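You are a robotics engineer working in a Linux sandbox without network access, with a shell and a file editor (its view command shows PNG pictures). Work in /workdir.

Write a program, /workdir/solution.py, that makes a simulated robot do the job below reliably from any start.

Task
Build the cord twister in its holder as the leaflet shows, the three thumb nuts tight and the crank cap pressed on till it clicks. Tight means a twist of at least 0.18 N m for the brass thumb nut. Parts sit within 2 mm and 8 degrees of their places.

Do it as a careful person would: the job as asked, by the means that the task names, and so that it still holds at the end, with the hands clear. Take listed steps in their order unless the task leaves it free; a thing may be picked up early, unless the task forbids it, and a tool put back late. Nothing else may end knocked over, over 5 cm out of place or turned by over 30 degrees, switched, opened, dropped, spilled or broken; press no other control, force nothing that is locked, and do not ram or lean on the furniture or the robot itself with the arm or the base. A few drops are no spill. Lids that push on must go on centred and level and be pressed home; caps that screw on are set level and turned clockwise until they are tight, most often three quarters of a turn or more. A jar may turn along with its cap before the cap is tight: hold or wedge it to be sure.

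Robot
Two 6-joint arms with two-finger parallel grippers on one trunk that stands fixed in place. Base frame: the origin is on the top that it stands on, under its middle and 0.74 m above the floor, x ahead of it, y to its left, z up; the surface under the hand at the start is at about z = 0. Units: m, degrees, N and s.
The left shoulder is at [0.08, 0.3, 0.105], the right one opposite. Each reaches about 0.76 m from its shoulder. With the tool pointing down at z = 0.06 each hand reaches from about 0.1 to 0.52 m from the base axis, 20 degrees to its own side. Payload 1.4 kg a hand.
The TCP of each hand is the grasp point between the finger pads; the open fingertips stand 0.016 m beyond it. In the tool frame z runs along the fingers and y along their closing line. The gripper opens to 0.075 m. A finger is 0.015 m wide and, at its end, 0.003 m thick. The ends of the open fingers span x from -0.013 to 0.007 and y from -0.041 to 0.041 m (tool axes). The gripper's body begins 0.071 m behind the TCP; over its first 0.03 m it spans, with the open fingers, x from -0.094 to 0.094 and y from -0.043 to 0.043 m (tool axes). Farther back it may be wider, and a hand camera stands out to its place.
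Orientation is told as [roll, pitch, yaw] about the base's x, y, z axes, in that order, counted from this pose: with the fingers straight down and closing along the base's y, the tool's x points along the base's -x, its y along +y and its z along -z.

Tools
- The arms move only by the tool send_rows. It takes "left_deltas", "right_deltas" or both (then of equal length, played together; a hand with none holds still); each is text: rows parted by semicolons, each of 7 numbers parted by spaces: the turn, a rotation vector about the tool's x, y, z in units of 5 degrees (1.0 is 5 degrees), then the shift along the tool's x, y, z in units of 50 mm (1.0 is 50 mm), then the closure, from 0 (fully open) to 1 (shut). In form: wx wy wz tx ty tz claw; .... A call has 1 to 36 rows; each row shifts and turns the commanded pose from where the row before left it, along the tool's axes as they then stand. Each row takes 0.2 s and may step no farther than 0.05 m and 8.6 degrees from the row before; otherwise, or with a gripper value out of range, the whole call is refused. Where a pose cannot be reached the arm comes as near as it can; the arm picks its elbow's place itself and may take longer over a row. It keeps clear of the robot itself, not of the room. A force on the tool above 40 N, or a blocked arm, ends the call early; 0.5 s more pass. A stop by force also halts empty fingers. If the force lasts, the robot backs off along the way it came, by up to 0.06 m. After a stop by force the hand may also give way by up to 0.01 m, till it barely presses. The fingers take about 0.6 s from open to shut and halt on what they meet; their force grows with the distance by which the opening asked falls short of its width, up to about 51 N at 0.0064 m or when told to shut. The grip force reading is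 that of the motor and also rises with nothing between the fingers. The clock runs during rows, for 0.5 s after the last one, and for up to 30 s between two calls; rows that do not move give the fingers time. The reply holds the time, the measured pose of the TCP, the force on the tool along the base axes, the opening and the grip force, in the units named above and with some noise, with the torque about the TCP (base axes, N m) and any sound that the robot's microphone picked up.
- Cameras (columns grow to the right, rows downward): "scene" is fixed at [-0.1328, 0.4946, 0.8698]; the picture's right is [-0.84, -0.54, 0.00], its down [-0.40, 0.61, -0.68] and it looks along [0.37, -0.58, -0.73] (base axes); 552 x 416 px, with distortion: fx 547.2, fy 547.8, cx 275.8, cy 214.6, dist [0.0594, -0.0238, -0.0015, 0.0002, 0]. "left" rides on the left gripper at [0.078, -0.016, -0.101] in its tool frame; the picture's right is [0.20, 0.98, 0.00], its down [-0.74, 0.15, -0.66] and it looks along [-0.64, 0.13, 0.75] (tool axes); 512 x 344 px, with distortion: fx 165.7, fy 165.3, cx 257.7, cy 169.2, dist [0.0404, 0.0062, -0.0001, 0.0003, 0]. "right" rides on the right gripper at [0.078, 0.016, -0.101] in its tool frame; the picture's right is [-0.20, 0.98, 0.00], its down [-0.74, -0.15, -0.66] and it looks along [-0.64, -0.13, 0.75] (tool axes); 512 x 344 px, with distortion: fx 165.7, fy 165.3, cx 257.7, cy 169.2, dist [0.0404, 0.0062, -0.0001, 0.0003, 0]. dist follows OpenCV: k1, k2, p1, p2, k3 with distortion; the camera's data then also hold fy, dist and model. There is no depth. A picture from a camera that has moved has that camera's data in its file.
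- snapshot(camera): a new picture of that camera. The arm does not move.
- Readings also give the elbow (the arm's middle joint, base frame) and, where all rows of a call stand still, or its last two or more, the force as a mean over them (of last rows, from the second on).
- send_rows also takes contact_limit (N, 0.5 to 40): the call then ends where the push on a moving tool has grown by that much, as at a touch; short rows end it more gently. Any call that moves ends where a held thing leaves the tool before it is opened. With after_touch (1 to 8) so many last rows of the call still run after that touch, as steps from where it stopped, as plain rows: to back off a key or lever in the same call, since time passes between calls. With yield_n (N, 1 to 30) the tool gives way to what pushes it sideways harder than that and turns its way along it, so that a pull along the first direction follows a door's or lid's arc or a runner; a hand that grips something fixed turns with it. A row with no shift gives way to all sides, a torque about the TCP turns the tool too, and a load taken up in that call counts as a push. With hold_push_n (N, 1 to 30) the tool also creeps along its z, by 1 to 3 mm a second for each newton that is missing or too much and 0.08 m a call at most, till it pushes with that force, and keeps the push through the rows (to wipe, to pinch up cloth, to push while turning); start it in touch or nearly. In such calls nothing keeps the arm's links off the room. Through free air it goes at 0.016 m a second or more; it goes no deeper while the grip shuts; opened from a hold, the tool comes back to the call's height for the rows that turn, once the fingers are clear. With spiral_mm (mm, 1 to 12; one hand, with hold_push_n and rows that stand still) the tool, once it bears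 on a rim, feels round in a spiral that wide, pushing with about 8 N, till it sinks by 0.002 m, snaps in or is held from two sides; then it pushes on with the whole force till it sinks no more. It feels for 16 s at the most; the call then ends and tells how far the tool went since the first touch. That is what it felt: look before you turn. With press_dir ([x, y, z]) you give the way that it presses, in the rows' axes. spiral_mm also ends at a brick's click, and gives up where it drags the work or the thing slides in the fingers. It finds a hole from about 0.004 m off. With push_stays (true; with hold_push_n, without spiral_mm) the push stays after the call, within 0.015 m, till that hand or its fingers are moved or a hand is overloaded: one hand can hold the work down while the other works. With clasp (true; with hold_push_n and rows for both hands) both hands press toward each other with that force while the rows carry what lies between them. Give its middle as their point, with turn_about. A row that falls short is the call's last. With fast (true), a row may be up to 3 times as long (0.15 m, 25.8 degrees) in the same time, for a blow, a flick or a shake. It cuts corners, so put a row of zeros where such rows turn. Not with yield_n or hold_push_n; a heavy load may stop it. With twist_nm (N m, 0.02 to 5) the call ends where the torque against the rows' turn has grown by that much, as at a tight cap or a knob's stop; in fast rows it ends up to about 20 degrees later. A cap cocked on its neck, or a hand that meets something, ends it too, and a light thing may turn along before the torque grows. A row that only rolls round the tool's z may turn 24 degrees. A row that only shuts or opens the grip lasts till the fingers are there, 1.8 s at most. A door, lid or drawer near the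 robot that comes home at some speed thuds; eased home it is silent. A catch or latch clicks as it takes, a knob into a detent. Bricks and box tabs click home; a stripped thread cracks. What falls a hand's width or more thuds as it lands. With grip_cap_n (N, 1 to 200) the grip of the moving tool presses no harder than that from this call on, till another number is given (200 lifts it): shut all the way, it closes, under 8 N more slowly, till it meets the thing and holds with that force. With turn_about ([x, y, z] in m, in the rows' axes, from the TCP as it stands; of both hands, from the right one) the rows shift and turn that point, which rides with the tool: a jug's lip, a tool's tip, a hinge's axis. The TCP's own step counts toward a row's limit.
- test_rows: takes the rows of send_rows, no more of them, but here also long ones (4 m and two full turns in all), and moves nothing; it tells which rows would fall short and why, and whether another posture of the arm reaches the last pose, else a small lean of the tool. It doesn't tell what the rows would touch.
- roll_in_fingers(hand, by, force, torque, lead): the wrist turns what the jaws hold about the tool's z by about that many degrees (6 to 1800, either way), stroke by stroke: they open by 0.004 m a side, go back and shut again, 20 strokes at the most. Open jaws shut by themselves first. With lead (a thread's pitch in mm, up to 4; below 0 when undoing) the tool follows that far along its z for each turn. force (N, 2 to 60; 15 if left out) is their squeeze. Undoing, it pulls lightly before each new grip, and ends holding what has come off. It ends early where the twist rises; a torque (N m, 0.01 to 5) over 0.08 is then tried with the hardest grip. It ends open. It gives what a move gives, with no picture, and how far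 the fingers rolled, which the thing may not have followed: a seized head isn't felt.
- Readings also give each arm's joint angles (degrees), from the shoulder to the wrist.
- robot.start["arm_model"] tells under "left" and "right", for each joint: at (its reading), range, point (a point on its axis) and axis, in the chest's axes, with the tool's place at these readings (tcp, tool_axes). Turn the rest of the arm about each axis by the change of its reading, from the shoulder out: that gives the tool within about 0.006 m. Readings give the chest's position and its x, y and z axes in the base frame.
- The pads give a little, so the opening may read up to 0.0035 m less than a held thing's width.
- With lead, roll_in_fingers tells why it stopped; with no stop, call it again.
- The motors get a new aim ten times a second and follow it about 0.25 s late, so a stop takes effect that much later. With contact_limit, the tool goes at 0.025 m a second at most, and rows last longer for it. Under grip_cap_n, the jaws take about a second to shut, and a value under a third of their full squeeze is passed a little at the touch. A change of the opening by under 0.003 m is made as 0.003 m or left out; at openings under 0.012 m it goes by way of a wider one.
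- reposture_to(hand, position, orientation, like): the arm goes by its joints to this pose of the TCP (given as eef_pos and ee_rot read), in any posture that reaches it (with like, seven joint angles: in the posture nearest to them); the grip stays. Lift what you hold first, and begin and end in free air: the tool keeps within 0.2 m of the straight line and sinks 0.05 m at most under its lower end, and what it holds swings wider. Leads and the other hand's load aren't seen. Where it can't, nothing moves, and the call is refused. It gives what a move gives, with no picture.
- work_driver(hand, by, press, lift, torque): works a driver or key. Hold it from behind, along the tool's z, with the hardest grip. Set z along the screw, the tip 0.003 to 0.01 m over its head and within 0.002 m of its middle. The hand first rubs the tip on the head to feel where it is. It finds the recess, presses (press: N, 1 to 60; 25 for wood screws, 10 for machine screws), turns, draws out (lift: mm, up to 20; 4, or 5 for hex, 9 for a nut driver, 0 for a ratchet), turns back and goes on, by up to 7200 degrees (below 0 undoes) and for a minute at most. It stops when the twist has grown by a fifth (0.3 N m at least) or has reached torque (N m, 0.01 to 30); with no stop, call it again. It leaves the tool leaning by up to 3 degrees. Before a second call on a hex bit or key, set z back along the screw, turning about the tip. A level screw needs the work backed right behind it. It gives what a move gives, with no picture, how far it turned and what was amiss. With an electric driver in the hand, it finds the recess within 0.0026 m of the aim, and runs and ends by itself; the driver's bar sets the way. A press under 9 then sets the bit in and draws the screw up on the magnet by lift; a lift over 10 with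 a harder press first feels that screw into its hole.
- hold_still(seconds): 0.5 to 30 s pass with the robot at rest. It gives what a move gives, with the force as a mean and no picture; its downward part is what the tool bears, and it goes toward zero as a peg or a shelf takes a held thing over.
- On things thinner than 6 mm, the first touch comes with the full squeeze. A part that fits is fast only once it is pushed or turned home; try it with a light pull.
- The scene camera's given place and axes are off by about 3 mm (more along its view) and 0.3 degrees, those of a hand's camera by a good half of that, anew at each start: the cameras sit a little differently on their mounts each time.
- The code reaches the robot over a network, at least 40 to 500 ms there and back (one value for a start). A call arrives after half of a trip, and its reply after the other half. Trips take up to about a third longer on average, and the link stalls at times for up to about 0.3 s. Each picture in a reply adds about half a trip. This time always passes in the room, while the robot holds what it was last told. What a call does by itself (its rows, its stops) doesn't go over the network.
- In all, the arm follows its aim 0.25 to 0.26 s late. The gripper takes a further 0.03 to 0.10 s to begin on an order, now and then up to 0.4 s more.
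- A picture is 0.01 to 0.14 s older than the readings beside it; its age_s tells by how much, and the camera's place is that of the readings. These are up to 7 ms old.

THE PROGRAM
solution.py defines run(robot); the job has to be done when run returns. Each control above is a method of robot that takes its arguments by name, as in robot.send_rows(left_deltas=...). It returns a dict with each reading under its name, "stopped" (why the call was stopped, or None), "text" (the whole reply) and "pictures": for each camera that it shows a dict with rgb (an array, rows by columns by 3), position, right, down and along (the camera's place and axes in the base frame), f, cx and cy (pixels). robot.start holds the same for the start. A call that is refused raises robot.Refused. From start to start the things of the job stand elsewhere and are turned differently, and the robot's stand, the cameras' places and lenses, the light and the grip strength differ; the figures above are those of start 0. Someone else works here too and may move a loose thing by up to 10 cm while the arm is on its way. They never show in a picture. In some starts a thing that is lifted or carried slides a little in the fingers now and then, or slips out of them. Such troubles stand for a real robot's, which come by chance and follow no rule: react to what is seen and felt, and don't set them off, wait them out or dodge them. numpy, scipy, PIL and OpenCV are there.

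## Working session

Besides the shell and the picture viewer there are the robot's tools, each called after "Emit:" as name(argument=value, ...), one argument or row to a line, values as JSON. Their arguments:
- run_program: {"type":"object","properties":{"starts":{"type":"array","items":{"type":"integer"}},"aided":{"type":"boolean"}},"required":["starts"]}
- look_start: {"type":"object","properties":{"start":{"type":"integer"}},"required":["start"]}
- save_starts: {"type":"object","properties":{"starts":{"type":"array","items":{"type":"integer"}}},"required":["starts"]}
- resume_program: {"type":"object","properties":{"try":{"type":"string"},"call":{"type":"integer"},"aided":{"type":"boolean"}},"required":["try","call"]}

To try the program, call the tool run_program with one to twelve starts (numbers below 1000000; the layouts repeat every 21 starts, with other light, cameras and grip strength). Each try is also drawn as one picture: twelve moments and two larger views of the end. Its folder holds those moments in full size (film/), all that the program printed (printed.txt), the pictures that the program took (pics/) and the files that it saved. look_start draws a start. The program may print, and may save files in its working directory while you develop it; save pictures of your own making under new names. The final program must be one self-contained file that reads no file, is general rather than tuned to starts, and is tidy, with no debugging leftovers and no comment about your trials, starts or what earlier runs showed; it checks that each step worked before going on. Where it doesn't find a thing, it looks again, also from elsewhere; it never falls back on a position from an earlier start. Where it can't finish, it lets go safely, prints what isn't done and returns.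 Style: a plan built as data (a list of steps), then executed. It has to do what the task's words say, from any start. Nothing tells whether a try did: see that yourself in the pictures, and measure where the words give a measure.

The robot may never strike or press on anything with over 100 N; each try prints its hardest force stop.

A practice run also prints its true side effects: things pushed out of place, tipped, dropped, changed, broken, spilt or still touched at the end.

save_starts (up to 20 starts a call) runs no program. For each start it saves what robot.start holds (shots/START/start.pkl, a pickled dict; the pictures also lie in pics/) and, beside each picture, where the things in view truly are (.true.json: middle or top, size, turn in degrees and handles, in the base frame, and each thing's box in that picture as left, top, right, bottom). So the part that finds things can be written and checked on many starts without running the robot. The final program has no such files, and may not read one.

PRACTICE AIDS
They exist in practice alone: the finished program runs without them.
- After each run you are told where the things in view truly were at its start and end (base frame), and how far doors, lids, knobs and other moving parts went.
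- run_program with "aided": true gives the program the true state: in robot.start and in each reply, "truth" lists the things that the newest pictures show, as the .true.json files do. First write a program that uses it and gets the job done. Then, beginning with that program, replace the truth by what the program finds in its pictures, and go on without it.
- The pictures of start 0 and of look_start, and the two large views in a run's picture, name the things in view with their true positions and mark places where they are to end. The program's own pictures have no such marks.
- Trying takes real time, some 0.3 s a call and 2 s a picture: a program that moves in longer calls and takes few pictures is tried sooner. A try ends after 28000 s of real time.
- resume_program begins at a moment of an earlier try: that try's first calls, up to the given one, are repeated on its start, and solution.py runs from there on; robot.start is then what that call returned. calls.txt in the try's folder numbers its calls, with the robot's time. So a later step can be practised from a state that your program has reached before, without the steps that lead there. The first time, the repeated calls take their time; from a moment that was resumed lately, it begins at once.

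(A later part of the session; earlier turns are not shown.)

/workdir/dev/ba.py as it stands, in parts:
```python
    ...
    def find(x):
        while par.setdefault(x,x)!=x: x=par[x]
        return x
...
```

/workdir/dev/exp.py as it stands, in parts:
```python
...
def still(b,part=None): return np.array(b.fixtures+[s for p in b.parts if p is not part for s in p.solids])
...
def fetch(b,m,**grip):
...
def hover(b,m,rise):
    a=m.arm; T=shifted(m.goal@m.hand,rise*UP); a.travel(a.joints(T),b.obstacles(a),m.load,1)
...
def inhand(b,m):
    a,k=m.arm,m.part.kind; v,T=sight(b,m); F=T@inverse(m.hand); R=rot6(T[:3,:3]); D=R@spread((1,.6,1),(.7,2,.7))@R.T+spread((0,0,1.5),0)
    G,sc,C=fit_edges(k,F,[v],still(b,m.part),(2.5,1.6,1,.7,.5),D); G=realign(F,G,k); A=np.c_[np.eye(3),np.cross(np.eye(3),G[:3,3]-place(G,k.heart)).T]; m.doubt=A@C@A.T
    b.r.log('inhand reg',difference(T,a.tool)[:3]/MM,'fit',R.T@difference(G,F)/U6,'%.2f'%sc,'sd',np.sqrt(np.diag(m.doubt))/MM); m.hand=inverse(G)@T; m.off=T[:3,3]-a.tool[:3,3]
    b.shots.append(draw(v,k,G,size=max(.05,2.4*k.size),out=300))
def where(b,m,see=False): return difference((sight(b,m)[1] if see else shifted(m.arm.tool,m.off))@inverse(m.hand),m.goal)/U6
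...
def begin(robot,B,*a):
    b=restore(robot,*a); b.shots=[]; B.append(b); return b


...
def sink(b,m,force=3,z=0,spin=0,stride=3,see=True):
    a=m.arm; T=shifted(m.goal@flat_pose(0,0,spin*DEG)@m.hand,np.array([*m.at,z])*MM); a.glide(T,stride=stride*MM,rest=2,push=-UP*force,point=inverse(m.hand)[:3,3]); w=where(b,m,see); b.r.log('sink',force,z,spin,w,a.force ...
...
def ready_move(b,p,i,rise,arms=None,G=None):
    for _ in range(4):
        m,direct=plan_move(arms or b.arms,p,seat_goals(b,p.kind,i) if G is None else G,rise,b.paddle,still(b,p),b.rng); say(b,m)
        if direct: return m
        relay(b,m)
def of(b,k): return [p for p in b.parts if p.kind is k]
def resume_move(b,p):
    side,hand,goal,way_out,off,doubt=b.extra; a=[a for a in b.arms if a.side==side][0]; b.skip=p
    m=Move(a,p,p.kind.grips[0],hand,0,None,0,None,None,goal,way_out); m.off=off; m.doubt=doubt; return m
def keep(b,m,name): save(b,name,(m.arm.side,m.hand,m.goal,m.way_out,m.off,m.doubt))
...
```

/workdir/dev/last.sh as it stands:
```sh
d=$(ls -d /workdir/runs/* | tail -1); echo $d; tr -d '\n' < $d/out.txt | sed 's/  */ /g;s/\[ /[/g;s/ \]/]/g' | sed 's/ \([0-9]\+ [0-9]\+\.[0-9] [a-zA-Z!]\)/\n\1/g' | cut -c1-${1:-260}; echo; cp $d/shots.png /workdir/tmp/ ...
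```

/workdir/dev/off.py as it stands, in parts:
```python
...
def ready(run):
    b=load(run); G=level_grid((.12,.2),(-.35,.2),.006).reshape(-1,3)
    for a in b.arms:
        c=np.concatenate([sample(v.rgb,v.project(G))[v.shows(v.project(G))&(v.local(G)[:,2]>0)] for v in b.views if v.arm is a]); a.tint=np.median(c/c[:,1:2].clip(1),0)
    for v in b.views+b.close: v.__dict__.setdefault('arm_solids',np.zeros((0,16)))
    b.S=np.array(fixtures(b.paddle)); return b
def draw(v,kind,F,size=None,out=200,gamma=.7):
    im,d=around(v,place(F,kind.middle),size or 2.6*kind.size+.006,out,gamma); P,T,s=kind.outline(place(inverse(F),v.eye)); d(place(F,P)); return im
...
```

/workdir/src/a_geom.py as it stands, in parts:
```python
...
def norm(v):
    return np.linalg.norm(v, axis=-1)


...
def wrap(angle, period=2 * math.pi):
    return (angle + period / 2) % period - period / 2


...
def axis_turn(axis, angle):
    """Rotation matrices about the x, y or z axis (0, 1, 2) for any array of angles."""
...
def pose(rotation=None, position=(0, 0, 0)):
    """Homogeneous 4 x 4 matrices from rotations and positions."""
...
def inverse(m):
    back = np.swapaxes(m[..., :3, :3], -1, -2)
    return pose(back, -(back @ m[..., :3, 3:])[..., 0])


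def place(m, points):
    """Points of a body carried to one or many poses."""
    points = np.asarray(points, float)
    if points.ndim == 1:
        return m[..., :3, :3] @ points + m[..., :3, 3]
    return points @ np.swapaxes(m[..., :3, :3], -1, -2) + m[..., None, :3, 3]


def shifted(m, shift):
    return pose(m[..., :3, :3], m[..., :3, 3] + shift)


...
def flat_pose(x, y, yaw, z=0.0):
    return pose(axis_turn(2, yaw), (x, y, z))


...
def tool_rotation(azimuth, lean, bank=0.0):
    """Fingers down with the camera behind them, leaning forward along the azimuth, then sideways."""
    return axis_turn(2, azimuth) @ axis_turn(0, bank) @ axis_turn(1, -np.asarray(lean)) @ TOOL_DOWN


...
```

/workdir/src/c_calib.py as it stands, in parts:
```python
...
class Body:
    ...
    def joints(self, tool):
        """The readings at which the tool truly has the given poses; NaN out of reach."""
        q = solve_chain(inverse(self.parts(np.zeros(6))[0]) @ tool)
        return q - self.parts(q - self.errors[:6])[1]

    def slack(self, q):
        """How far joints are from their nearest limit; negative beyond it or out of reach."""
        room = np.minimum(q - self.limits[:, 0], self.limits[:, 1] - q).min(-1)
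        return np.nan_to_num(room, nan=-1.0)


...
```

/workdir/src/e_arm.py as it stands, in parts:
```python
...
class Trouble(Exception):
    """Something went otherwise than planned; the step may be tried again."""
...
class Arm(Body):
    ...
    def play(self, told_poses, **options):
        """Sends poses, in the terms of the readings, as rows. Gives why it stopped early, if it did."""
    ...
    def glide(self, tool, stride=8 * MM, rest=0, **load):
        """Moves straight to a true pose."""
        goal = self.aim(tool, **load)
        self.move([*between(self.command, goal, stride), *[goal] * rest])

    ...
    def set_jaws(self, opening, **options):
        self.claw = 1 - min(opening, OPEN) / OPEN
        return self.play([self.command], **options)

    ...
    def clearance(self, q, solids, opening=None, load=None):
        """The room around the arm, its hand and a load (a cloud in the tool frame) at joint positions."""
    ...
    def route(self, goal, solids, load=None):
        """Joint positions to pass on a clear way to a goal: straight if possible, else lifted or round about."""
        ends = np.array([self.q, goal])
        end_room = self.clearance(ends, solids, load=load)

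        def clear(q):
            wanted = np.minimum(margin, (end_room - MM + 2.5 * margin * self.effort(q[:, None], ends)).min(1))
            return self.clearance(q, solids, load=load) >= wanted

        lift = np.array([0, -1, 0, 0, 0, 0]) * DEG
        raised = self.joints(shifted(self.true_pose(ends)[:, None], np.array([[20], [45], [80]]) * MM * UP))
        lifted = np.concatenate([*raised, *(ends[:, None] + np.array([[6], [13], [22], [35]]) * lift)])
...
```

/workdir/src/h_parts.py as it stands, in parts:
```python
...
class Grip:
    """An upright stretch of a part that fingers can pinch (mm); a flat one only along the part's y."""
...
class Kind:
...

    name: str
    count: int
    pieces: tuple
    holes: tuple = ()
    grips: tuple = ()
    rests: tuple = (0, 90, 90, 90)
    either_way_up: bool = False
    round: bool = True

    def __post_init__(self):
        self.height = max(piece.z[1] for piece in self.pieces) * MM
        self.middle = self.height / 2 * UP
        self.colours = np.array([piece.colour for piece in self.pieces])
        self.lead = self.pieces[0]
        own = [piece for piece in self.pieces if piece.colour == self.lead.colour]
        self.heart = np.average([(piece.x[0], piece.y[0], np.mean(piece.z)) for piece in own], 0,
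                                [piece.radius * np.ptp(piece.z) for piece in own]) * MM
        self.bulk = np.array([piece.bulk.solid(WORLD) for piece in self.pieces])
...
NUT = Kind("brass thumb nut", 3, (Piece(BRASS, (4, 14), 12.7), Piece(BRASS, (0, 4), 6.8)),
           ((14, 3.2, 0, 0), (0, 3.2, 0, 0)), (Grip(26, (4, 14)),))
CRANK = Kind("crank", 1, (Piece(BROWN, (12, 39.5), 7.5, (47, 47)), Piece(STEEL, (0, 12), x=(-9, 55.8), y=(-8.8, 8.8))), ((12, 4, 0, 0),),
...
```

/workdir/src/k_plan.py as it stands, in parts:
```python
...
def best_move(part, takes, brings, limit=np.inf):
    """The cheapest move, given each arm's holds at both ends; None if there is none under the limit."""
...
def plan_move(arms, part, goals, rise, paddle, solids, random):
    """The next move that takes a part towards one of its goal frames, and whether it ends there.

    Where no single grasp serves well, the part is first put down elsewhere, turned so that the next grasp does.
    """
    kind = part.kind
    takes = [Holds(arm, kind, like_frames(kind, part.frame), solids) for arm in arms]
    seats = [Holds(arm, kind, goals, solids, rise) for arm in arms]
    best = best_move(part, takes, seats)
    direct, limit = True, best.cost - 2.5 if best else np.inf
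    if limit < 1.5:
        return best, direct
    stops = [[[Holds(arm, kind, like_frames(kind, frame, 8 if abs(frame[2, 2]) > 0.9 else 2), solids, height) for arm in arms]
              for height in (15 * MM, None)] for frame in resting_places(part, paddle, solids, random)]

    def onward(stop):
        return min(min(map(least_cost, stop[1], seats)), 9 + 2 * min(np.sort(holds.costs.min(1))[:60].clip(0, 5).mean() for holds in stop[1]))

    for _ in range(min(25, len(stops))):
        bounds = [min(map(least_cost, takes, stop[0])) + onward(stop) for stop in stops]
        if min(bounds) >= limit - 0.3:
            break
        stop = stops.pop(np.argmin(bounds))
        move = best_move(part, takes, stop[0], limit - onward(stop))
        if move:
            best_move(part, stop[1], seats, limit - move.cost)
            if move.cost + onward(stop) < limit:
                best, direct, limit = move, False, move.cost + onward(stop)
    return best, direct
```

```bash
cd /workdir; export OMP_NUM_THREADS=1 OPENBLAS_NUM_THREADS=1; cat > tmp/t32.py <<'E'
import sys;sys.path.insert(0,'dev')
from exp import *
b=ready('runs/008_start2')
for a in b.arms: print(a.side,a.errors[:6]/DEG,a.errors[6:9]/MM); a.errors[:]=0
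az=np.radians(np.arange(-180,180,5))
for y in (-55,-105,-155,-255):
  for s in STUDS:
    o=[]
    for a in b.arms:
      for lean in (0,-8,-15,8,15,25):
        ok=np.ones(len(az),bool)
        for z in (97,111):
            R=tool_rotation(az,lean*DEG); T=pose(R,np.array([348+s[0],y+s[1],z])*MM-R[:,:,2]*11*MM); ok&=a.slack(a.joints(T))>3*DEG
        k=np.r_[ok,ok].astype(int); best=max([len(x) for x in ''.join(map(str,k)).split('0')]); o.append('%3d'%(5*min(best,72)))
      o.append('|')
    print(y,s.round(),*o)
E
python tmp/t32.py
```

```text
right [-1.23 -0.47  0.47  0.59 -0.13 -2.98] [-19.22  18.34  -0.95]
left [-0.93  0.16  0.34  3.5  -2.21 -1.46] [32.88 15.98 -2.94]
-55 [26. 45.]  15  30  30 125 160 160 |   0  20  30   0 145 155 |
-55 [ 26. -45.] 240  55  45 230 210 190 |   0   0   5   0   0  90 |
-55 [-52.   0.] 245  75  60 235 225 200 |  15  30  30 130 160 165 |
-105 [26. 45.]  55  45  40 220 190 180 |   0   5  15   0  65 130 |
-105 [ 26. -45.] 245  70  55 235 225 195 |   0   0   0   0   0   0 |
-105 [-52.   0.] 245 100  65 235 225 205 |   0   5  15   0  95 135 |
-155 [26. 45.] 245  60  50 235 215 190 |   0   0   0   0   0  80 |
-155 [ 26. -45.] 240  80  65 240 230 200 |   0   0   0   0   0   0 |
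-155 [-52.   0.] 245 255  80 235 230 210 |   0   0   0   0   0  80 |
-255 [26. 45.] 245  80  60 235 225 200 |   0   0   0   0   0   0 |
-255 [ 26. -45.] 245  90  65 235 225 205 |   0   0   0   0   0   0 |
-255 [-52.   0.] 250 260  95 235 225 210 |   0   0   0   0   0   0 |
```

```bash
cd /workdir; sed -i 's/(Grip(26, (4, 14)),))/(Grip(26, (4, 14), lean=-13),))/' src/h_parts.py; cat >> dev/exp.py <<'E'
def stroke_range(b,m,zs=(0,14)):
    a=m.arm; az=np.arange(-180,180,5); S=still(b,m.part); ok=np.ones(len(az),bool)
    for z in zs:
        q=a.joints(shifted(m.goal@pose(axis_turn(2,np.radians(az)))@m.hand,z*MM*UP)); ok&=(a.slack(q)>5*DEG)&(a.clearance(np.nan_to_num(q),S,34*MM)>.5*MM)
    k=''.join(map(str,np.r_[ok,ok].astype(int))); best=max(k.split('0'),key=len); i=k.find(best); return az[0]+5*i,az[0]+5*(i+len(best)-1)
def nt(b,m):
    g=place(inverse(b.M),m.goal[:3,3]); return [([round(x*1000) for x in t['centre']],t['yaw'],t['tilt']) for t in b.r.truth if t['name']==m.part.kind.name and norm(t['centre'][:2]-g[:2])<.02]
E
cat > solution.py <<'E'
import sys;sys.path.insert(0,'/workdir/dev')
from exp import *
@main
def run(robot,B):
    b=begin(robot,B,'008_start2','031_start2/s5.pkl'); log=b.r.log; log([tl(p.frame) for p in of(b,NUT)]); p=of(b,NUT)[1]
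    m=ready_move(b,p,2,22*MM,b.arms[:1]); a=m.arm; lo,hi=stroke_range(b,m); log('range',lo,hi); m.goal=m.goal@flat_pose(0,0,((lo+hi)/2+80)*DEG)
    fetch(b,m); hover(b,m,24*MM); inhand(b,m); a.trim=-m.off
    for z in (19,19,19):
        a.glide(shifted(m.goal@m.hand,z*MM*UP),rest=1); w=where(b,m,True); a.trim+=.7*([0,0,z]-w[:3])*MM; log(z,w,a.trim/MM,nt(b,m))
    keep(b,m,'s5b'); m.at=np.zeros(2)
    sink(b,m,1,14,0,1.5); log(nt(b,m)); sink(b,m,3,14,0,1.5); log(nt(b,m)); b.shots.append(draw(b.pics[-1],NUT,shifted(m.goal,14*MM*UP),.06,300))
    for sp in (-40,-80,-120,-160):
        sink(b,m,3,13,sp); log(nt(b,m))
    b.shots.append(draw(b.pics[-1],NUT,shifted(m.goal,14*MM*UP),.06,300)); keep(b,m,'s5c')
E
```

```text
(no output)
```

Emit:
resume_program(
  try="031_start2",
  call=377,
  aided=true,
)

```text
start 2: the program ran to its end; ended at 573 s after 10 calls; force stops 0; side effects: tw nut1 is still touched; picture: runs/032_start2/film.png
truly, at the start (base frame, m): brass bush middle [0.32, 0.146, 0.012], turned -113.0 degrees; pinion spindle middle [0.448, 0.11, 0.018], turned 29.0 degrees; spacer middle [0.476, -0.025, 0.014], turned -23.0 degrees; brass bush middle [0.199, 0.054, 0.008], turned -68.0 degrees; pinion spindle middle [0.152, 0.237, 0.014], turned -67.0 degrees; spacer middle [0.313, -0.284, 0.022], turned 8.0 degrees; brass bush middle [0.099, 0.155, 0.008], turned 28.0 degrees; pinion spindle middle [0.187, 0.14, 0.01], turned -103.0 degrees; spacer middle [0.176, -0.072, 0.014], turned -165.0 degrees; drive gear middle [0.506, 0.25, 0.04], turned -95.0 degrees; gear cover middle [0.443, -0.25, 0.018], turned -90.0 degrees; twister crank middle [0.504, -0.114, 0.02], turned 99.0 degrees; brass thumb nut middle [0.121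, -0.048, 0.007], turned -10.0 degrees; brass thumb nut middle [0.172, -0.198, 0.007], turned -43.0 degrees; brass thumb nut middle [0.307, -0.161, 0.009], turned 93.0 degrees; crank cap middle [0.329, -0.235, 0.015], turned 168.0 degrees
truly, at the end (base frame, m): drive gear middle [0.347, -0.056, 0.091], turned -130.0 degrees; gear cover middle [0.348, -0.055, 0.096], turned -90.0 degrees; twister crank middle [0.504, -0.114, 0.02], turned 99.0 degrees; brass thumb nut middle [0.121, -0.048, 0.007], turned -10.0 degrees; brass thumb nut middle [0.317, -0.064, 0.305], turned -72.0 degrees; brass thumb nut middle [0.307, -0.161, 0.009], turned 93.0 degrees; crank cap middle [0.329, -0.235, 0.015], turned 168.0 degrees; black thumb nut middle [0.268, 0.326, 0.015], turned -90.0 degrees; die bridge middle [0.368, 0.382, 0.022], turned 0.0 degrees; black thumb nut middle [0.338, 0.326, 0.015], turned -90.0 degrees; twister paddle middle [0.317, -0.055, 0.078], turned -90.0 degrees; bridge board middle [0.368, 0.355, 0.009], turned -90.0 degrees; braiding die middle [0.424, 0.326, 0.02], turned -90.0 degrees; spindle board middle [0.374, 0.13, 0.022], turned -89.0 degrees; cover board middle [0.37, -0.25, 0.01], turned -90.0 degrees; navy bobbin middle [0.268, 0.783, 0.036], turned -90.0 degrees
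truly, parts that move: flat box lid flap turns from 90 (shut) to 0 (open) degrees: 0 at the start, 0 to 0 on the way, 0 at the end; flat box left lid wing turns from 90 (shut) to 0 (open) degrees: 0 at the start, 0 to 0 on the way, 0 at the end; flat box lid turns from 90 (shut) to 0 (open) degrees: 0 at the start, 0 to 0 on the way, 0 at the end; flat box right lid wing turns from 90 (shut) to 0 (open) degrees: 0 at the start, 0 to 0 on the way, 0 at the end; flat box left back ear turns from 90 (shut) to 0 (open) degrees: 0 at the start, 0 to 0 on the way, 0 at the end; flat box back wall turns from 90 (shut) to 0 (open) degrees: -0 at the start, -0 to -0 on the way, -0 at the end
run
    try: f(robot,B)
         ~^^^^^^^^^
  File "solution.py", line 7, in run
    fetch(b,m); hover(b,m,24*MM); inhand(b,m); a.trim=-m.off
                ~~~~~^^^^^^^^^^^
  File "/workdir/dev/exp.py", line 42, in hover
    a=m.arm; T=shifted(m.goal@m.hand,rise*UP); a.travel(a.joints(T),b.obstacles(a),m.load,1)
                                               ~~~~~~~~^^^^^^^^^^^^^^^^^^^^^^^^^^^^^^^^^^^^^
  File "/workdir/src/e_arm.py", line 83, in travel
    self.follow(self.route(goal, solids, load), solids, load, rest)
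    ~~~~~~~~~~~^^^^^^^^^^^^^^^^^^^^^^^^^^^^^^^^^^^^^^^^^^^^^^^^^^^^
  File "/workdir/src/e_arm.py", line 79, in follow
    self.move(told[1:] + told[-1:] * rest)
    ~~~~~~~~~^^^^^^^^^^^^^^^^^^^^^^^^^^^^^
  File "/workdir/src/e_arm.py", line 64, in move
    raise Trouble(f"the {self.side} arm was stopped: {stopped}")
sol.Trouble: the right arm was stopped: out of reach
```

```bash
cd /workdir; sh dev/last.sh 220
```

```text
/workdir/runs/032_start2
 0 0.0 [np.float64(0.0), np.float64(0.0), np.float64(14.999999999999996)]
0 0.0 MOVE brass thumb nut right 5.6 grip 26 [-7. -0. 21.12] leans 29 29 camx 0.5 [286.13 -52.37 92.]
0 0.0 range 125 165
2 561.6 refit brass thumb nut [-0.71 0.56 0.06 -0.01 -0. 0.] 0.94
8 567.6 grip [-0.03 -0.14 -0.62 -0.36 0.26 0.25] open 24.2 54.0 after [0.12 0.63 -0.53 -0.36 0.16 0.35]
10 572.8 ! send_rows {} None ['right hand out of reach, approached as far as the arm can: row 15 (row 15: joint 4 at its end (1 is at the shoulder); short by 0.009 m and 3.0 degrees)']
```

View /workdir/tmp/a.png

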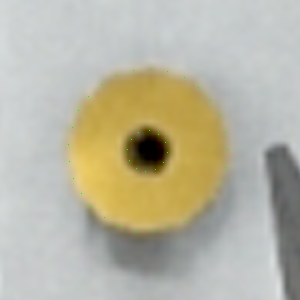

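```bash
cd /workdir; python - <<'E'
s=open('src/k_plan.py').read()
s=s.replace("""    best = best_move(part, takes, seats)
    direct""","""    for holds in seats:
        holds.costs[np.isfinite(holds.costs).mean(1) < kind.sweep] = np.inf
    best = best_move(part, takes, seats)
    direct""")
open('src/k_plan.py','w').write(s)
s=open('src/h_parts.py').read()
s=s.replace("    round: bool = True\n","    round: bool = True\n    sweep: float = 0\n").replace("(Grip(26, (4, 14), lean=-13),))","(Grip(26, (4, 14), lean=-13),), sweep=0.35)")
open('src/h_parts.py','w').write(s)
s=open('src/e_arm.py').read()
s=s.replace("""        ends = np.array([self.q, goal])
""","""        if self.slack(goal) < 0:
            raise Trouble(f"out of the {self.side} arm's reach")
        ends = np.array([self.q, goal])
""")
open('src/e_arm.py','w').write(s)
E
```

```text
(no output)
```

Emit:
resume_program(
  try="031_start2",
  call=377,
  aided=true,
)

```text
start 2: the program ran to its end; ended at 622 s after 45 calls; force stops 0; side effects: tw nut1 is still touched; picture: runs/033_start2/film.png
truly, at the start (base frame, m): brass bush middle [0.32, 0.146, 0.012], turned -113.0 degrees; pinion spindle middle [0.448, 0.11, 0.018], turned 29.0 degrees; spacer middle [0.476, -0.025, 0.014], turned -23.0 degrees; brass bush middle [0.199, 0.054, 0.008], turned -68.0 degrees; pinion spindle middle [0.152, 0.237, 0.014], turned -67.0 degrees; spacer middle [0.313, -0.284, 0.022], turned 8.0 degrees; brass bush middle [0.099, 0.155, 0.008], turned 28.0 degrees; pinion spindle middle [0.187, 0.14, 0.01], turned -103.0 degrees; spacer middle [0.176, -0.072, 0.014], turned -165.0 degrees; drive gear middle [0.506, 0.25, 0.04], turned -95.0 degrees; gear cover middle [0.443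, -0.25, 0.018], turned -90.0 degrees; twister crank middle [0.504, -0.114, 0.02], turned 99.0 degrees; brass thumb nut middle [0.121, -0.048, 0.007], turned -10.0 degrees; brass thumb nut middle [0.172, -0.198, 0.007], turned -43.0 degrees; brass thumb nut middle [0.307, -0.161, 0.009], turned 93.0 degrees; crank cap middle [0.329, -0.235, 0.015], turned 168.0 degrees
truly, at the end (base frame, m): spacer middle [0.295, -0.054, 0.075], turned 45.0 degrees; gear cover middle [0.348, -0.054, 0.098], turned -90.0 degrees; twister crank middle [0.504, -0.114, 0.02], turned 99.0 degrees; brass thumb nut middle [0.121, -0.048, 0.007], turned -10.0 degrees; brass thumb nut middle [0.296, -0.054, 0.106], turned -88.0 degrees; brass thumb nut middle [0.307, -0.161, 0.009], turned 93.0 degrees; crank cap middle [0.329, -0.235, 0.015], turned 168.0 degrees; twister paddle middle [0.317, -0.054, 0.08], turned -90.0 degrees; spindle board middle [0.374, 0.13, 0.022], turned -89.0 degrees; black thumb nut middle [0.268, 0.326, 0.015], turned -90.0 degrees; cover board middle [0.37, -0.25, 0.01], turned -90.0 degrees; die bridge middle [0.368, 0.382, 0.022], turned 0.0 degrees; black thumb nut middle [0.338, 0.326, 0.015], turned -90.0 degrees; bridge board middle [0.368, 0.355, 0.009], turned -90.0 degrees; braiding die middle [0.424, 0.326, 0.02], turned -90.0 degrees; twister leaflet middle [0.634, -0.023, 0.133], turned -90.0 degrees
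truly, parts that move: flat box lid flap turns from 90 (shut) to 0 (open) degrees: 0 at the start, 0 to 0 on the way, 0 at the end; flat box left lid wing turns from 90 (shut) to 0 (open) degrees: 0 at the start, 0 to 0 on the way, 0 at the end; flat box lid turns from 90 (shut) to 0 (open) degrees: 0 at the start, 0 to 0 on the way, 0 at the end; flat box right lid wing turns from 90 (shut) to 0 (open) degrees: 0 at the start, 0 to 0 on the way, 0 at the end; flat box left back ear turns from 90 (shut) to 0 (open) degrees: 0 at the start, 0 to 0 on the way, 0 at the end; flat box back wall turns from 90 (shut) to 0 (open) degrees: -0 at the start, -0 to -0 on the way, -0 at the end
```

```bash
cd /workdir; sh dev/last.sh 220
```

```text
/workdir/runs/033_start2
 0 0.0 [np.float64(0.0), np.float64(0.0), np.float64(14.999999999999996)]
0 0.0 MOVE brass thumb nut right 5.7 grip 26 [-7. -0. 21.12] leans 29 29 camx 0.5 [143.16 -96.48 0.]
2 564.5 refit brass thumb nut [-0.46 0.5 0.08 -0.01 -0. -0.] 0.93
8 570.5 grip [-0.52 -0.65 -0.82 -0.36 0.36 0.55] open 24.4 54.0 after [-0.58 -0.25 -0.73 -0.45 0.36 0.2]
15 580.3 laid [-0.5 -4.9 0.21 1.13 -0.43 -0.] 0.93
15 580.3 MOVE brass thumb nut right 0.4 grip 26 [3.62 -0. 22.52] leans 14 14 camx -0.3 [286.13 -52.37 92.]
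15 580.3 range -100 100
17 583.5 refit brass thumb nut [0.89 -0.61 -0.03 -0.03 -0.01 -0.] 0.72
23 589.5 grip [0.33 0.05 -0.05 0.01 0.29 0.1] open 24.6 53.7 after [0.11 -0.23 0.05 -0.06 0.36 0.07]
27 600.7 inhand reg [-0.02 0.68 0.72] fit [0.21 0.27 0.8 0.09 -0.25 -0.02] 0.85 sd [0.38 0.75 0.66] 29 601.9 19 [-3.03 -1.75 18.03 -0.22 0.14 0.21] [2.14 0.54 -0.04] [([292, -56, 115], 71.0, 1)] 31 603.2 19 [-2.32 -1.41 
33 604.5 STATE s5b call 33
35 606.7 sink 1 14 0 [-0.03 -0.63 14.39 -0.37 0.39 0.15] [-0.7 -0.2 -0.2] 0.02 35 606.7 [([295, -55, 112], 71.0, 1)]
37 608.7 sink 3 14 0 [-0.5 -1.4 9.65 -1.02 0.99 0.18] [-1. -1. -1.4] 0.02 37 608.7 [([295, -55, 107], 71.0, 0)]
39 612.0 sink 3 13 -40 [-1.07 -1.32 7.31 -1.43 1.16 -39.51] [-2.4 -2.2 -1.3] 0.05 39 612.0 [([295, -55, 105], 32.0, 0)]
41 615.2 sink 3 13 -80 [-1.76 -0.48 7. -1.6 1.1 -79.04] [1.4 1.1 0.1] 0.04 41 615.2 [([295, -55, 105], -8.0, 0)]
43 618.6 sink 3 13 -120 [-1.89 0.77 6.9 -1.6 1.25 -119.69] [-0.7 -2.1 -1.6] 0.01 43 618.6 [([295, -55, 105], -48.0, 1)]
45 622.0 sink 3 13 -160 [-0.88 2.24 7.18 -1.86 1.18 -159.71] [-1.5 -1.4 -2.4] 0.02 45 622.0 [([296, -54, 106], -88.0, 1)]
45 622.0 STATE s5c call 45
```

View /workdir/tmp/a.png

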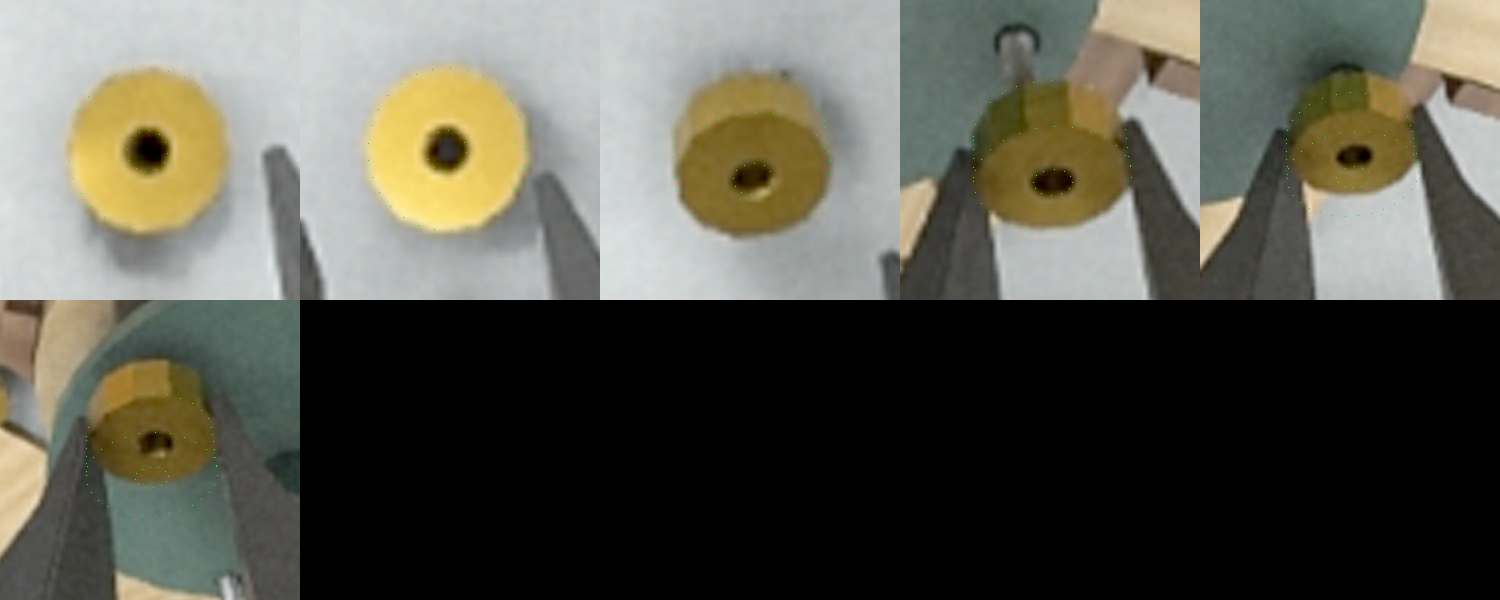

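```bash
cd /workdir; cat >> dev/exp.py <<'E'
def at_spin(m,sp,z): return shifted(m.goal@flat_pose(0,0,sp*DEG)@m.hand,z*MM*UP)
def sweep(b,m,s0,s1,z0,z1,push=0,step=8,**o):
    a=m.arm; n=int(np.ceil(abs(s1-s0)/step)); tip=inverse(m.hand)[:3,3]
    return a.play([a.aim(at_spin(m,s0+(s1-s0)*k/n,z0+(z1-z0)*k/n),-UP*push,tip) for k in range(1,n+1)],**o)
def tq(a): return a.reply[a.side+'_ft_torque'][2]
def pad(b): return [([round(x*1000) for x in t['centre']],t['yaw'],t['tilt']) for t in b.r.truth if t['name']=='gear cover']
E
cat > solution.py <<'E'
import sys;sys.path.insert(0,'/workdir/dev')
from exp import *
@main
def run(robot,B):
    b=begin(robot,B,'008_start2','033_start2/s5b.pkl'); log=b.r.log; p=of(b,NUT)[1]; m=resume_move(b,p); a=m.arm; a.trim=np.array([3.5,1.5,0])*MM; m.at=np.zeros(2)
    z=sink(b,m,2,10,0,1.5)[2]; z=sink(b,m,2,7,0,1.5)[2]; log(nt(b,m),pad(b)); m.goal=m.goal@flat_pose(0,0,0); a.trim=np.array([1,0,0])*MM
    for k in range(14):
        s=sweep(b,m,0,-180,z,z-.5,2,twist_nm=.12); w=where(b,m,True); z=w[2]; log('stroke',k,s,w,tq(a),nt(b,m),pad(b))
        if s: keep(b,m,'s5d'); break
        a.glide(at_spin(m,-180,z)); a.set_jaws(34*MM); sweep(b,m,-180,0,z,z); a.set_jaws(0,grip_cap_n=12)
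E
```

```text
(no output)
```

Emit:
resume_program(
  try="033_start2",
  call=410,
  aided=true,
)

```text
start 2: the program ran to its end; ended at 841 s after 88 calls; force stops 0; side effects: none; picture: runs/034_start2/film.png
truly, at the start (base frame, m): brass bush middle [0.32, 0.146, 0.012], turned -113.0 degrees; pinion spindle middle [0.448, 0.11, 0.018], turned 29.0 degrees; spacer middle [0.476, -0.025, 0.014], turned -23.0 degrees; brass bush middle [0.199, 0.054, 0.008], turned -68.0 degrees; pinion spindle middle [0.152, 0.237, 0.014], turned -67.0 degrees; spacer middle [0.313, -0.284, 0.022], turned 8.0 degrees; brass bush middle [0.099, 0.155, 0.008], turned 28.0 degrees; pinion spindle middle [0.187, 0.14, 0.01], turned -103.0 degrees; spacer middle [0.176, -0.072, 0.014], turned -165.0 degrees; drive gear middle [0.506, 0.25, 0.04], turned -95.0 degrees; gear cover middle [0.443, -0.25, 0.018], turned -90.0 degrees; twister crank middle [0.504, -0.114, 0.02], turned 99.0 degrees; brass thumb nut middle [0.121, -0.048, 0.007], turned -10.0 degrees; brass thumb nut middle [0.172, -0.198, 0.007], turned -43.0 degrees; brass thumb nut middle [0.307, -0.161, 0.009], turned 93.0 degrees; crank cap middle [0.329, -0.235, 0.015], turned 168.0 degrees
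truly, at the end (base frame, m): drive gear middle [0.347, -0.055, 0.091], turned -130.0 degrees; gear cover middle [0.347, -0.055, 0.096], turned -90.0 degrees; twister crank middle [0.504, -0.114, 0.02], turned 99.0 degrees; brass thumb nut middle [0.121, -0.048, 0.007], turned -10.0 degrees; brass thumb nut middle [0.295, -0.055, 0.1], turned 81.0 degrees; twister paddle middle [0.316, -0.055, 0.078], turned -90.0 degrees; spindle board middle [0.374, 0.13, 0.022], turned -89.0 degrees; black thumb nut middle [0.268, 0.326, 0.015], turned -90.0 degrees; cover board middle [0.37, -0.25, 0.01], turned -90.0 degrees; die bridge middle [0.368, 0.382, 0.022], turned 0.0 degrees; black thumb nut middle [0.338, 0.326, 0.015], turned -90.0 degrees; bridge board middle [0.368, 0.355, 0.009], turned -90.0 degrees; braiding die middle [0.424, 0.326, 0.02], turned -90.0 degrees; twister leaflet middle [0.634, -0.023, 0.133], turned -90.0 degrees; navy bobbin middle [0.268, 0.783, 0.036], turned -90.0 degrees; scarlet bobbin middle [0.333, 0.783, 0.036], turned -90.0 degrees
truly, parts that move: flat box lid flap turns from 90 (shut) to 0 (open) degrees: 0 at the start, 0 to 0 on the way, 0 at the end; flat box left lid wing turns from 90 (shut) to 0 (open) degrees: 0 at the start, 0 to 0 on the way, 0 at the end; flat box lid turns from 90 (shut) to 0 (open) degrees: 0 at the start, 0 to 0 on the way, 0 at the end; flat box right lid wing turns from 90 (shut) to 0 (open) degrees: 0 at the start, 0 to 0 on the way, 0 at the end; flat box left back ear turns from 90 (shut) to 0 (open) degrees: 0 at the start, 0 to 0 on the way, 0 at the end; flat box back wall turns from 90 (shut) to 0 (open) degrees: -0 at the start, -0 to -0 on the way, -0 at the end
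```

```bash
cd /workdir; sh dev/last.sh 220
```

```text
/workdir/runs/034_start2

2 608.0 sink 2 10 0 [0.06 -0.89 5.63 -0.81 0.48 0.45] [1.4 0.6 1.6] 0.02
4 609.9 sink 2 7 0 [0.09 -0.97 5.42 -0.51 0.51 0.26] [1. 1. 3.6] -0.04 4 609.9 [([295, -55, 105], 71.0, 0)] [([348, -55, 96], -90.0, 0)]
6 616.5 stroke 0 None [-0.62 1.37 4.91 -0.13 0.71 -179.48] 0.08 [([295, -55, 104], -108.0, 0)] [([347, -55, 96], -90.0, 0)]
12 632.0 stroke 1 None [-0.53 1.31 3.88 0.19 0.76 -178.99] 0.06 [([295, -55, 104], 78.0, 0)] [([347, -55, 96], -90.0, 0)]
18 648.0 stroke 2 None [-0.41 0.89 3.02 -0.32 0.32 -179.3] 0.12 [([295, -55, 103], -100.0, 0)] [([347, -55, 96], -90.0, 0)]
24 665.8 stroke 3 None [-0.89 1.67 2.82 -0.24 0.8 -179.18] 0.04 [([295, -55, 103], 81.0, 0)] [([347, -55, 96], -90.0, 0)]
30 682.4 stroke 4 None [-0.96 1.64 2.72 -0.17 0.6 -178.94] 0.09 [([295, -55, 102], -100.0, 0)] [([347, -55, 96], -90.0, 0)]
36 699.1 stroke 5 None [-0.47 0.98 2.96 -0.32 0.56 -179.18] 0.03 [([295, -55, 102], 81.0, 0)] [([347, -55, 96], -90.0, 0)]
42 716.1 stroke 6 None [-0.22 0.48 3.65 0.39 0.38 -179.39] 0.07 [([295, -55, 101], -99.0, 0)] [([348, -55, 96], -90.0, 0)]
48 732.6 stroke 7 None [-0.5 0.92 5.47 -0.28 0.21 -179.37] 0.09 [([295, -55, 101], 81.0, 0)] [([347, -55, 96], -90.0, 0)]
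54 747.8 stroke 8 None [-0.42 0.9 6.07 0.07 0.01 -179.04] 0.05 [([295, -55, 100], -98.0, 0)] [([348, -55, 96], -90.0, 0)]
60 765.6 stroke 9 None [0.33 -0.39 7.74 0.48 -0.42 -179.31] 0.07 [([295, -55, 100], 83.0, 0)] [([347, -55, 96], -90.0, 0)]
66 782.5 stroke 10 None [-4.39 -3.76 9.34 -0.8 -1.47 -178.99] 0.09 [([295, -55, 100], 82.0, 0)] [([347, -55, 96], -90.0, 0)]
72 798.8 stroke 11 None [-4.84 -3.25 9.42 -1.22 -1.15 -179.19] -0.01 [([295, -55, 100], 82.0, 0)] [([347, -55, 96], -90.0, 0)]
78 814.7 stroke 12 None [-5.36 -2.21 9.53 -1.41 -1.1 -179.1] 0.04 [([295, -55, 100], 81.0, 0)] [([347, -55, 96], -90.0, 0)]
84 831.2 stroke 13 None [-4.9 -2.41 9.56 -1.53 -1.49 -178.95] 0.03 [([295, -55, 100], 81.0, 0)] [([347, -55, 96], -90.0, 0)]
```

```bash
cd /workdir; cat > solution.py <<'E'
import sys;sys.path.insert(0,'/workdir/dev')
from exp import *
@main
def run(robot,B):
    b=begin(robot,B,'008_start2','033_start2/s5b.pkl'); log=b.r.log; p=of(b,NUT)[1]; m=resume_move(b,p); a=m.arm; a.trim=np.array([1,0,0])*MM; m.at=np.zeros(2); a.command=a.read; z=0
    for k in range(5):
        a.set_jaws(36*MM); a.glide(at_spin(m,-180,z)); sweep(b,m,-180,0,z,z); a.set_jaws(0,grip_cap_n=12); tt=[]
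        for s0 in range(0,-180,-12):
            s=sweep(b,m,s0,s0-12,z,z,1,step=4,twist_nm=.15); tt.append('%.1f:%.2f'%(wrap(where(b,m)[5]-s0+12,360),tq(a)))
            if s or tq(a)>.15: break
        w=where(b,m,True); log('stroke',k,s,w,*tt,nt(b,m),pad(b))
        if s or tq(a)>.15: break
    keep(b,m,'s5d'); s0=w[5]; a.set_jaws(0,grip_cap_n=200)
    for k in range(1,16):
        a.glide(at_spin(m,s0-1.5*k,z),rest=2); w=where(b,m,True); log(1.5*k,'%.1f'%wrap(s0-w[5],360),tq(a),nt(b,m),pad(b))
E
```

```text
(no output)
```

Emit:
resume_program(
  try="034_start2",
  call=464,
  aided=true,
)

```text
start 2: the program ran to its end; ended at 873 s after 99 calls; force stops 0; side effects: tw nut1 is still touched; picture: runs/035_start2/film.png
truly, at the start (base frame, m): brass bush middle [0.32, 0.146, 0.012], turned -113.0 degrees; pinion spindle middle [0.448, 0.11, 0.018], turned 29.0 degrees; spacer middle [0.476, -0.025, 0.014], turned -23.0 degrees; brass bush middle [0.199, 0.054, 0.008], turned -68.0 degrees; pinion spindle middle [0.152, 0.237, 0.014], turned -67.0 degrees; spacer middle [0.313, -0.284, 0.022], turned 8.0 degrees; brass bush middle [0.099, 0.155, 0.008], turned 28.0 degrees; pinion spindle middle [0.187, 0.14, 0.01], turned -103.0 degrees; spacer middle [0.176, -0.072, 0.014], turned -165.0 degrees; drive gear middle [0.506, 0.25, 0.04], turned -95.0 degrees; gear cover middle [0.443, -0.25, 0.018], turned -90.0 degrees; twister crank middle [0.504, -0.114, 0.02], turned 99.0 degrees; brass thumb nut middle [0.121, -0.048, 0.007], turned -10.0 degrees; brass thumb nut middle [0.172, -0.198, 0.007], turned -43.0 degrees; brass thumb nut middle [0.307, -0.161, 0.009], turned 93.0 degrees; crank cap middle [0.329, -0.235,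 0.015], turned 168.0 degrees
truly, at the end (base frame, m): spacer middle [0.295, -0.055, 0.073], turned 44.0 degrees; drive gear middle [0.348, -0.056, 0.091], turned -131.0 degrees; gear cover middle [0.347, -0.056, 0.096], turned -91.0 degrees; twister crank middle [0.504, -0.114, 0.02], turned 99.0 degrees; brass thumb nut middle [0.121, -0.048, 0.007], turned -10.0 degrees; brass thumb nut middle [0.296, -0.055, 0.099], turned 32.0 degrees; brass thumb nut middle [0.307, -0.161, 0.009], turned 93.0 degrees; twister paddle middle [0.317, -0.055, 0.078], turned -91.0 degrees; spindle board middle [0.374, 0.13, 0.022], turned -89.0 degrees; cover board middle [0.37, -0.25, 0.01], turned -90.0 degrees; black thumb nut middle [0.268, 0.326, 0.015], turned -90.0 degrees; die bridge middle [0.368, 0.382, 0.022], turned 0.0 degrees; black thumb nut middle [0.338, 0.326, 0.015], turned -90.0 degrees; bridge board middle [0.368, 0.355, 0.009], turned -90.0 degrees; braiding die middle [0.424, 0.326, 0.02], turned -90.0 degrees; twister leaflet middle [0.634, -0.023, 0.133], turned -90.0 degrees
```

```bash
cd /workdir; sh dev/last.sh 300
```

```text
/workdir/runs/035_start2

20 777.4 stroke 0 None [-0.84 1.49 -3.37 -1.26 0.22 -179.98] -0.0:0.03 0.2:0.08 -0.0:0.04 -0.1:0.10 -0.1:0.05 0.2:0.08 0.0:0.01 0.2:0.07 0.1:0.09 0.2:0.01 0.0:0.02 -0.1:0.04 0.1:0.07 0.4:0.12 -0.3:0.05 [([295, -55, 100], 81.0, 0)] [([347, -55, 96], -90.0, 0)]
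40 806.4 stroke 1 None [-1.7 2.87 -3.52 -0.92 1.74 -179.57] 0.0:0.05 -0.0:-0.02 0.1:0.06 0.4:0.04 0.2:0.06 0.2:0.07 0.3:0.10 0.2:-0.02 -0.0:0.09 0.4:0.07 0.1:0.04 0.5:0.12 0.1:0.06 -0.2:0.04 0.2:0.11 [([295, -55, 99], -99.0, 0)] [([347, -55, 96], -90.0, 0)]
60 835.0 stroke 2 None [-2.48 4.29 -4.75 -0.84 2.25 -179.55] 0.1:0.07 0.0:0.09 -0.0:0.02 0.2:0.11 0.3:0.05 0.2:0.06 0.4:0.12 0.4:0.10 0.5:0.07 0.5:0.07 0.7:0.08 0.8:0.11 0.2:0.01 0.2:0.06 0.3:0.12 [([296, -56, 99], 82.0, 0)] [([347, -56, 96], -90.0, 0)]
68 849.4 stroke 3 None [-0.55 -5.29 -3.63 -0.57 0.18 -34.22] 0.7:0.09 1.1:0.14 1.5:0.19 [([296, -55, 99], 50.0, 0)] [([347, -56, 96], -90.0, 0)]
68 849.4 STATE s5d call 68 71 851.7 1.5 0.3 0.15 [([296, -55, 99], 50.0, 0)] [([347, -56, 96], -90.0, 0)] 73 853.2 3.0 1.2 0.21 [([296, -55, 99], 49.0, 0)] [([347, -56, 96], -90.0, 0)] 75 854.7 4.5 2.7 0.2 [([296, -55, 99], 48.0, 0)] [([347, -56, 96], -90.0, 0)] 77 856.2 6.0 3.7 0.21 [([296, -55, 99
```

```bash
cd /workdir; tail -15 runs/035_start2/out.txt | cut -c1-110; grep '!' runs/035_start2/out.txt
```

```text
  71  851.7 1.5 0.3 0.15 [([296, -55, 99], 50.0, 0)] [([347, -56, 96], -90.0, 0)]
  73  853.2 3.0 1.2 0.21 [([296, -55, 99], 49.0, 0)] [([347, -56, 96], -90.0, 0)]
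  75  854.7 4.5 2.7 0.2 [([296, -55, 99], 48.0, 0)] [([347, -56, 96], -90.0, 0)]
  77  856.2 6.0 3.7 0.21 [([296, -55, 99], 47.0, 0)] [([347, -56, 96], -91.0, 0)]
  79  857.6 7.5 5.2 0.25 [([296, -55, 99], 45.0, 0)] [([347, -56, 96], -91.0, 0)]
  81  859.1 9.0 6.7 0.32 [([296, -55, 99], 44.0, 0)] [([347, -56, 96], -91.0, 0)]
  83  860.6 10.5 7.8 0.29 [([296, -55, 99], 43.0, 0)] [([347, -56, 96], -91.0, 0)]
  85  862.1 12.0 9.3 0.31 [([296, -55, 99], 41.0, 0)] [([347, -56, 96], -91.0, 0)]
  87  863.6 13.5 10.8 0.38 [([296, -55, 99], 40.0, 0)] [([347, -56, 96], -91.0, 0)]
  89  865.0 15.0 12.1 0.34 [([296, -55, 99], 38.0, 0)] [([347, -56, 96], -91.0, 0)]
  91  866.5 16.5 13.3 0.42 [([296, -55, 99], 37.0, 0)] [([347, -56, 96], -91.0, 0)]
  93  867.9 18.0 14.5 0.39 [([296, -55, 99], 36.0, 0)] [([347, -56, 96], -91.0, 0)]
  95  869.5 19.5 16.0 0.42 [([296, -55, 99], 35.0, 0)] [([347, -56, 96], -91.0, 0)]
  97  871.0 21.0 17.2 0.46 [([296, -55, 99], 33.0, 0)] [([347, -56, 96], -91.0, 0)]
  99  872.5 22.5 18.4 0.44 [([296, -55, 99], 32.0, 0)] [([347, -56, 96], -91.0, 0)]
```

```bash
cd /workdir; cat > solution.py <<'E'
import sys;sys.path.insert(0,'/workdir/dev')
from exp import *
@main
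def run(robot,B):
    b=begin(robot,B,'008_start2','035_start2/s5d.pkl'); log=b.r.log; p=of(b,NUT)[1]; m=resume_move(b,p); a=m.arm; a.trim=np.array([1,0,0])*MM; m.at=np.zeros(2); z=0; s0=-34.2; a.command=a.aim(at_spin(m,s0-22.5,z))
    for k in range(1,20):
        a.glide(at_spin(m,s0-22.5-4*k,z),rest=1); log(22.5+4*k,'%.1f'%wrap(s0-where(b,m)[5],360),tq(a))
        if 'crack' in a.reply['text']: break
E
sed -i 's/\\(\[0-9\]\\+ \[0-9\]\\+\\.\[0-9\] \[a-zA-Z!\]\\)/XX/' /dev/null; cat > dev/last.sh <<'E'
d=$(ls -d /workdir/runs/* | tail -1); echo $d; python - "$d" ${1:-260} <<'P'
import re,sys
t=open(sys.argv[1]+'/out.txt').read()
t=re.sub(r'\n(?! *\d+ +\d+\.\d )',' ',t); t=re.sub(r' +',' ',t).replace('[ ','[').replace(' ]',']').replace('np.float64','')
for l in t.split('\n'): print(l.strip()[:int(sys.argv[2])])
P
cp $d/shots.png /workdir/tmp/a.png 2>/dev/null
E
```

```text
sed: couldn't edit /dev/null: not a regular file
```

Emit:
resume_program(
  try="035_start2",
  call=563,
  aided=true,
)

```text
start 2: the program ran to its end; ended at 895 s after 19 calls; force stops 0; side effects: tw nut1 is still touched; picture: runs/036_start2/film.png
truly, at the start (base frame, m): brass bush middle [0.32, 0.146, 0.012], turned -113.0 degrees; pinion spindle middle [0.448, 0.11, 0.018], turned 29.0 degrees; spacer middle [0.476, -0.025, 0.014], turned -23.0 degrees; brass bush middle [0.199, 0.054, 0.008], turned -68.0 degrees; pinion spindle middle [0.152, 0.237, 0.014], turned -67.0 degrees; spacer middle [0.313, -0.284, 0.022], turned 8.0 degrees; brass bush middle [0.099, 0.155, 0.008], turned 28.0 degrees; pinion spindle middle [0.187, 0.14, 0.01], turned -103.0 degrees; spacer middle [0.176, -0.072, 0.014], turned -165.0 degrees; drive gear middle [0.506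, 0.25, 0.04], turned -95.0 degrees; gear cover middle [0.443, -0.25, 0.018], turned -90.0 degrees; twister crank middle [0.504, -0.114, 0.02], turned 99.0 degrees; brass thumb nut middle [0.121, -0.048, 0.007], turned -10.0 degrees; brass thumb nut middle [0.172, -0.198, 0.007], turned -43.0 degrees; brass thumb nut middle [0.307, -0.161, 0.009], turned 93.0 degrees; crank cap middle [0.329, -0.235, 0.015], turned 168.0 degrees
truly, at the end (base frame, m): spacer middle [0.295, -0.055, 0.073], turned 44.0 degrees; drive gear middle [0.348, -0.056, 0.091], turned -131.0 degrees; gear cover middle [0.347, -0.056, 0.096], turned -91.0 degrees; twister crank middle [0.504, -0.114, 0.02], turned 99.0 degrees; brass thumb nut middle [0.121, -0.048, 0.007], turned -10.0 degrees; brass thumb nut middle [0.296, -0.055, 0.099], turned 21.0 degrees; brass thumb nut middle [0.307, -0.161, 0.009], turned 93.0 degrees; crank cap middle [0.329, -0.235, 0.015], turned 168.0 degrees; twister paddle middle [0.317, -0.055, 0.078], turned -91.0 degrees; spindle board middle [0.374, 0.13, 0.022], turned -89.0 degrees; cover board middle [0.37, -0.25, 0.01], turned -90.0 degrees; black thumb nut middle [0.268, 0.326, 0.015], turned -90.0 degrees; die bridge middle [0.368, 0.382, 0.022], turned 0.0 degrees; black thumb nut middle [0.338, 0.326, 0.015], turned -90.0 degrees; bridge board middle [0.368, 0.355, 0.009], turned -90.0 degrees; braiding die middle [0.424, 0.326, 0.02], turned -90.0 degrees
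```

```bash
cd /workdir; sh dev/last.sh 200
```

```text
/workdir/runs/036_start2
1 874.0 26.5 22.7 0.52
2 875.0 30.5 26.5 0.55
3 876.0 34.5 30.5 0.54
4 877.2 38.5 35.2 0.45
5 878.4 42.5 40.2 0.3
6 879.6 46.5 44.7 0.25
7 880.8 50.5 48.5 0.25
8 882.0 54.5 51.6 0.36
9 883.2 58.5 55.2 0.56
10 884.4 62.5 58.8 0.54
11 885.6 66.5 62.6 0.48
12 886.8 70.5 67.5 0.42
13 888.0 74.5 72.2 0.4
14 889.2 78.5 76.8 0.21
15 890.4 82.5 80.6 0.23
16 891.6 86.5 84.0 0.36
17 892.9 90.5 86.8 0.5
18 894.0 94.5 90.8 0.53
19 895.3 98.5 95.5 0.44
```

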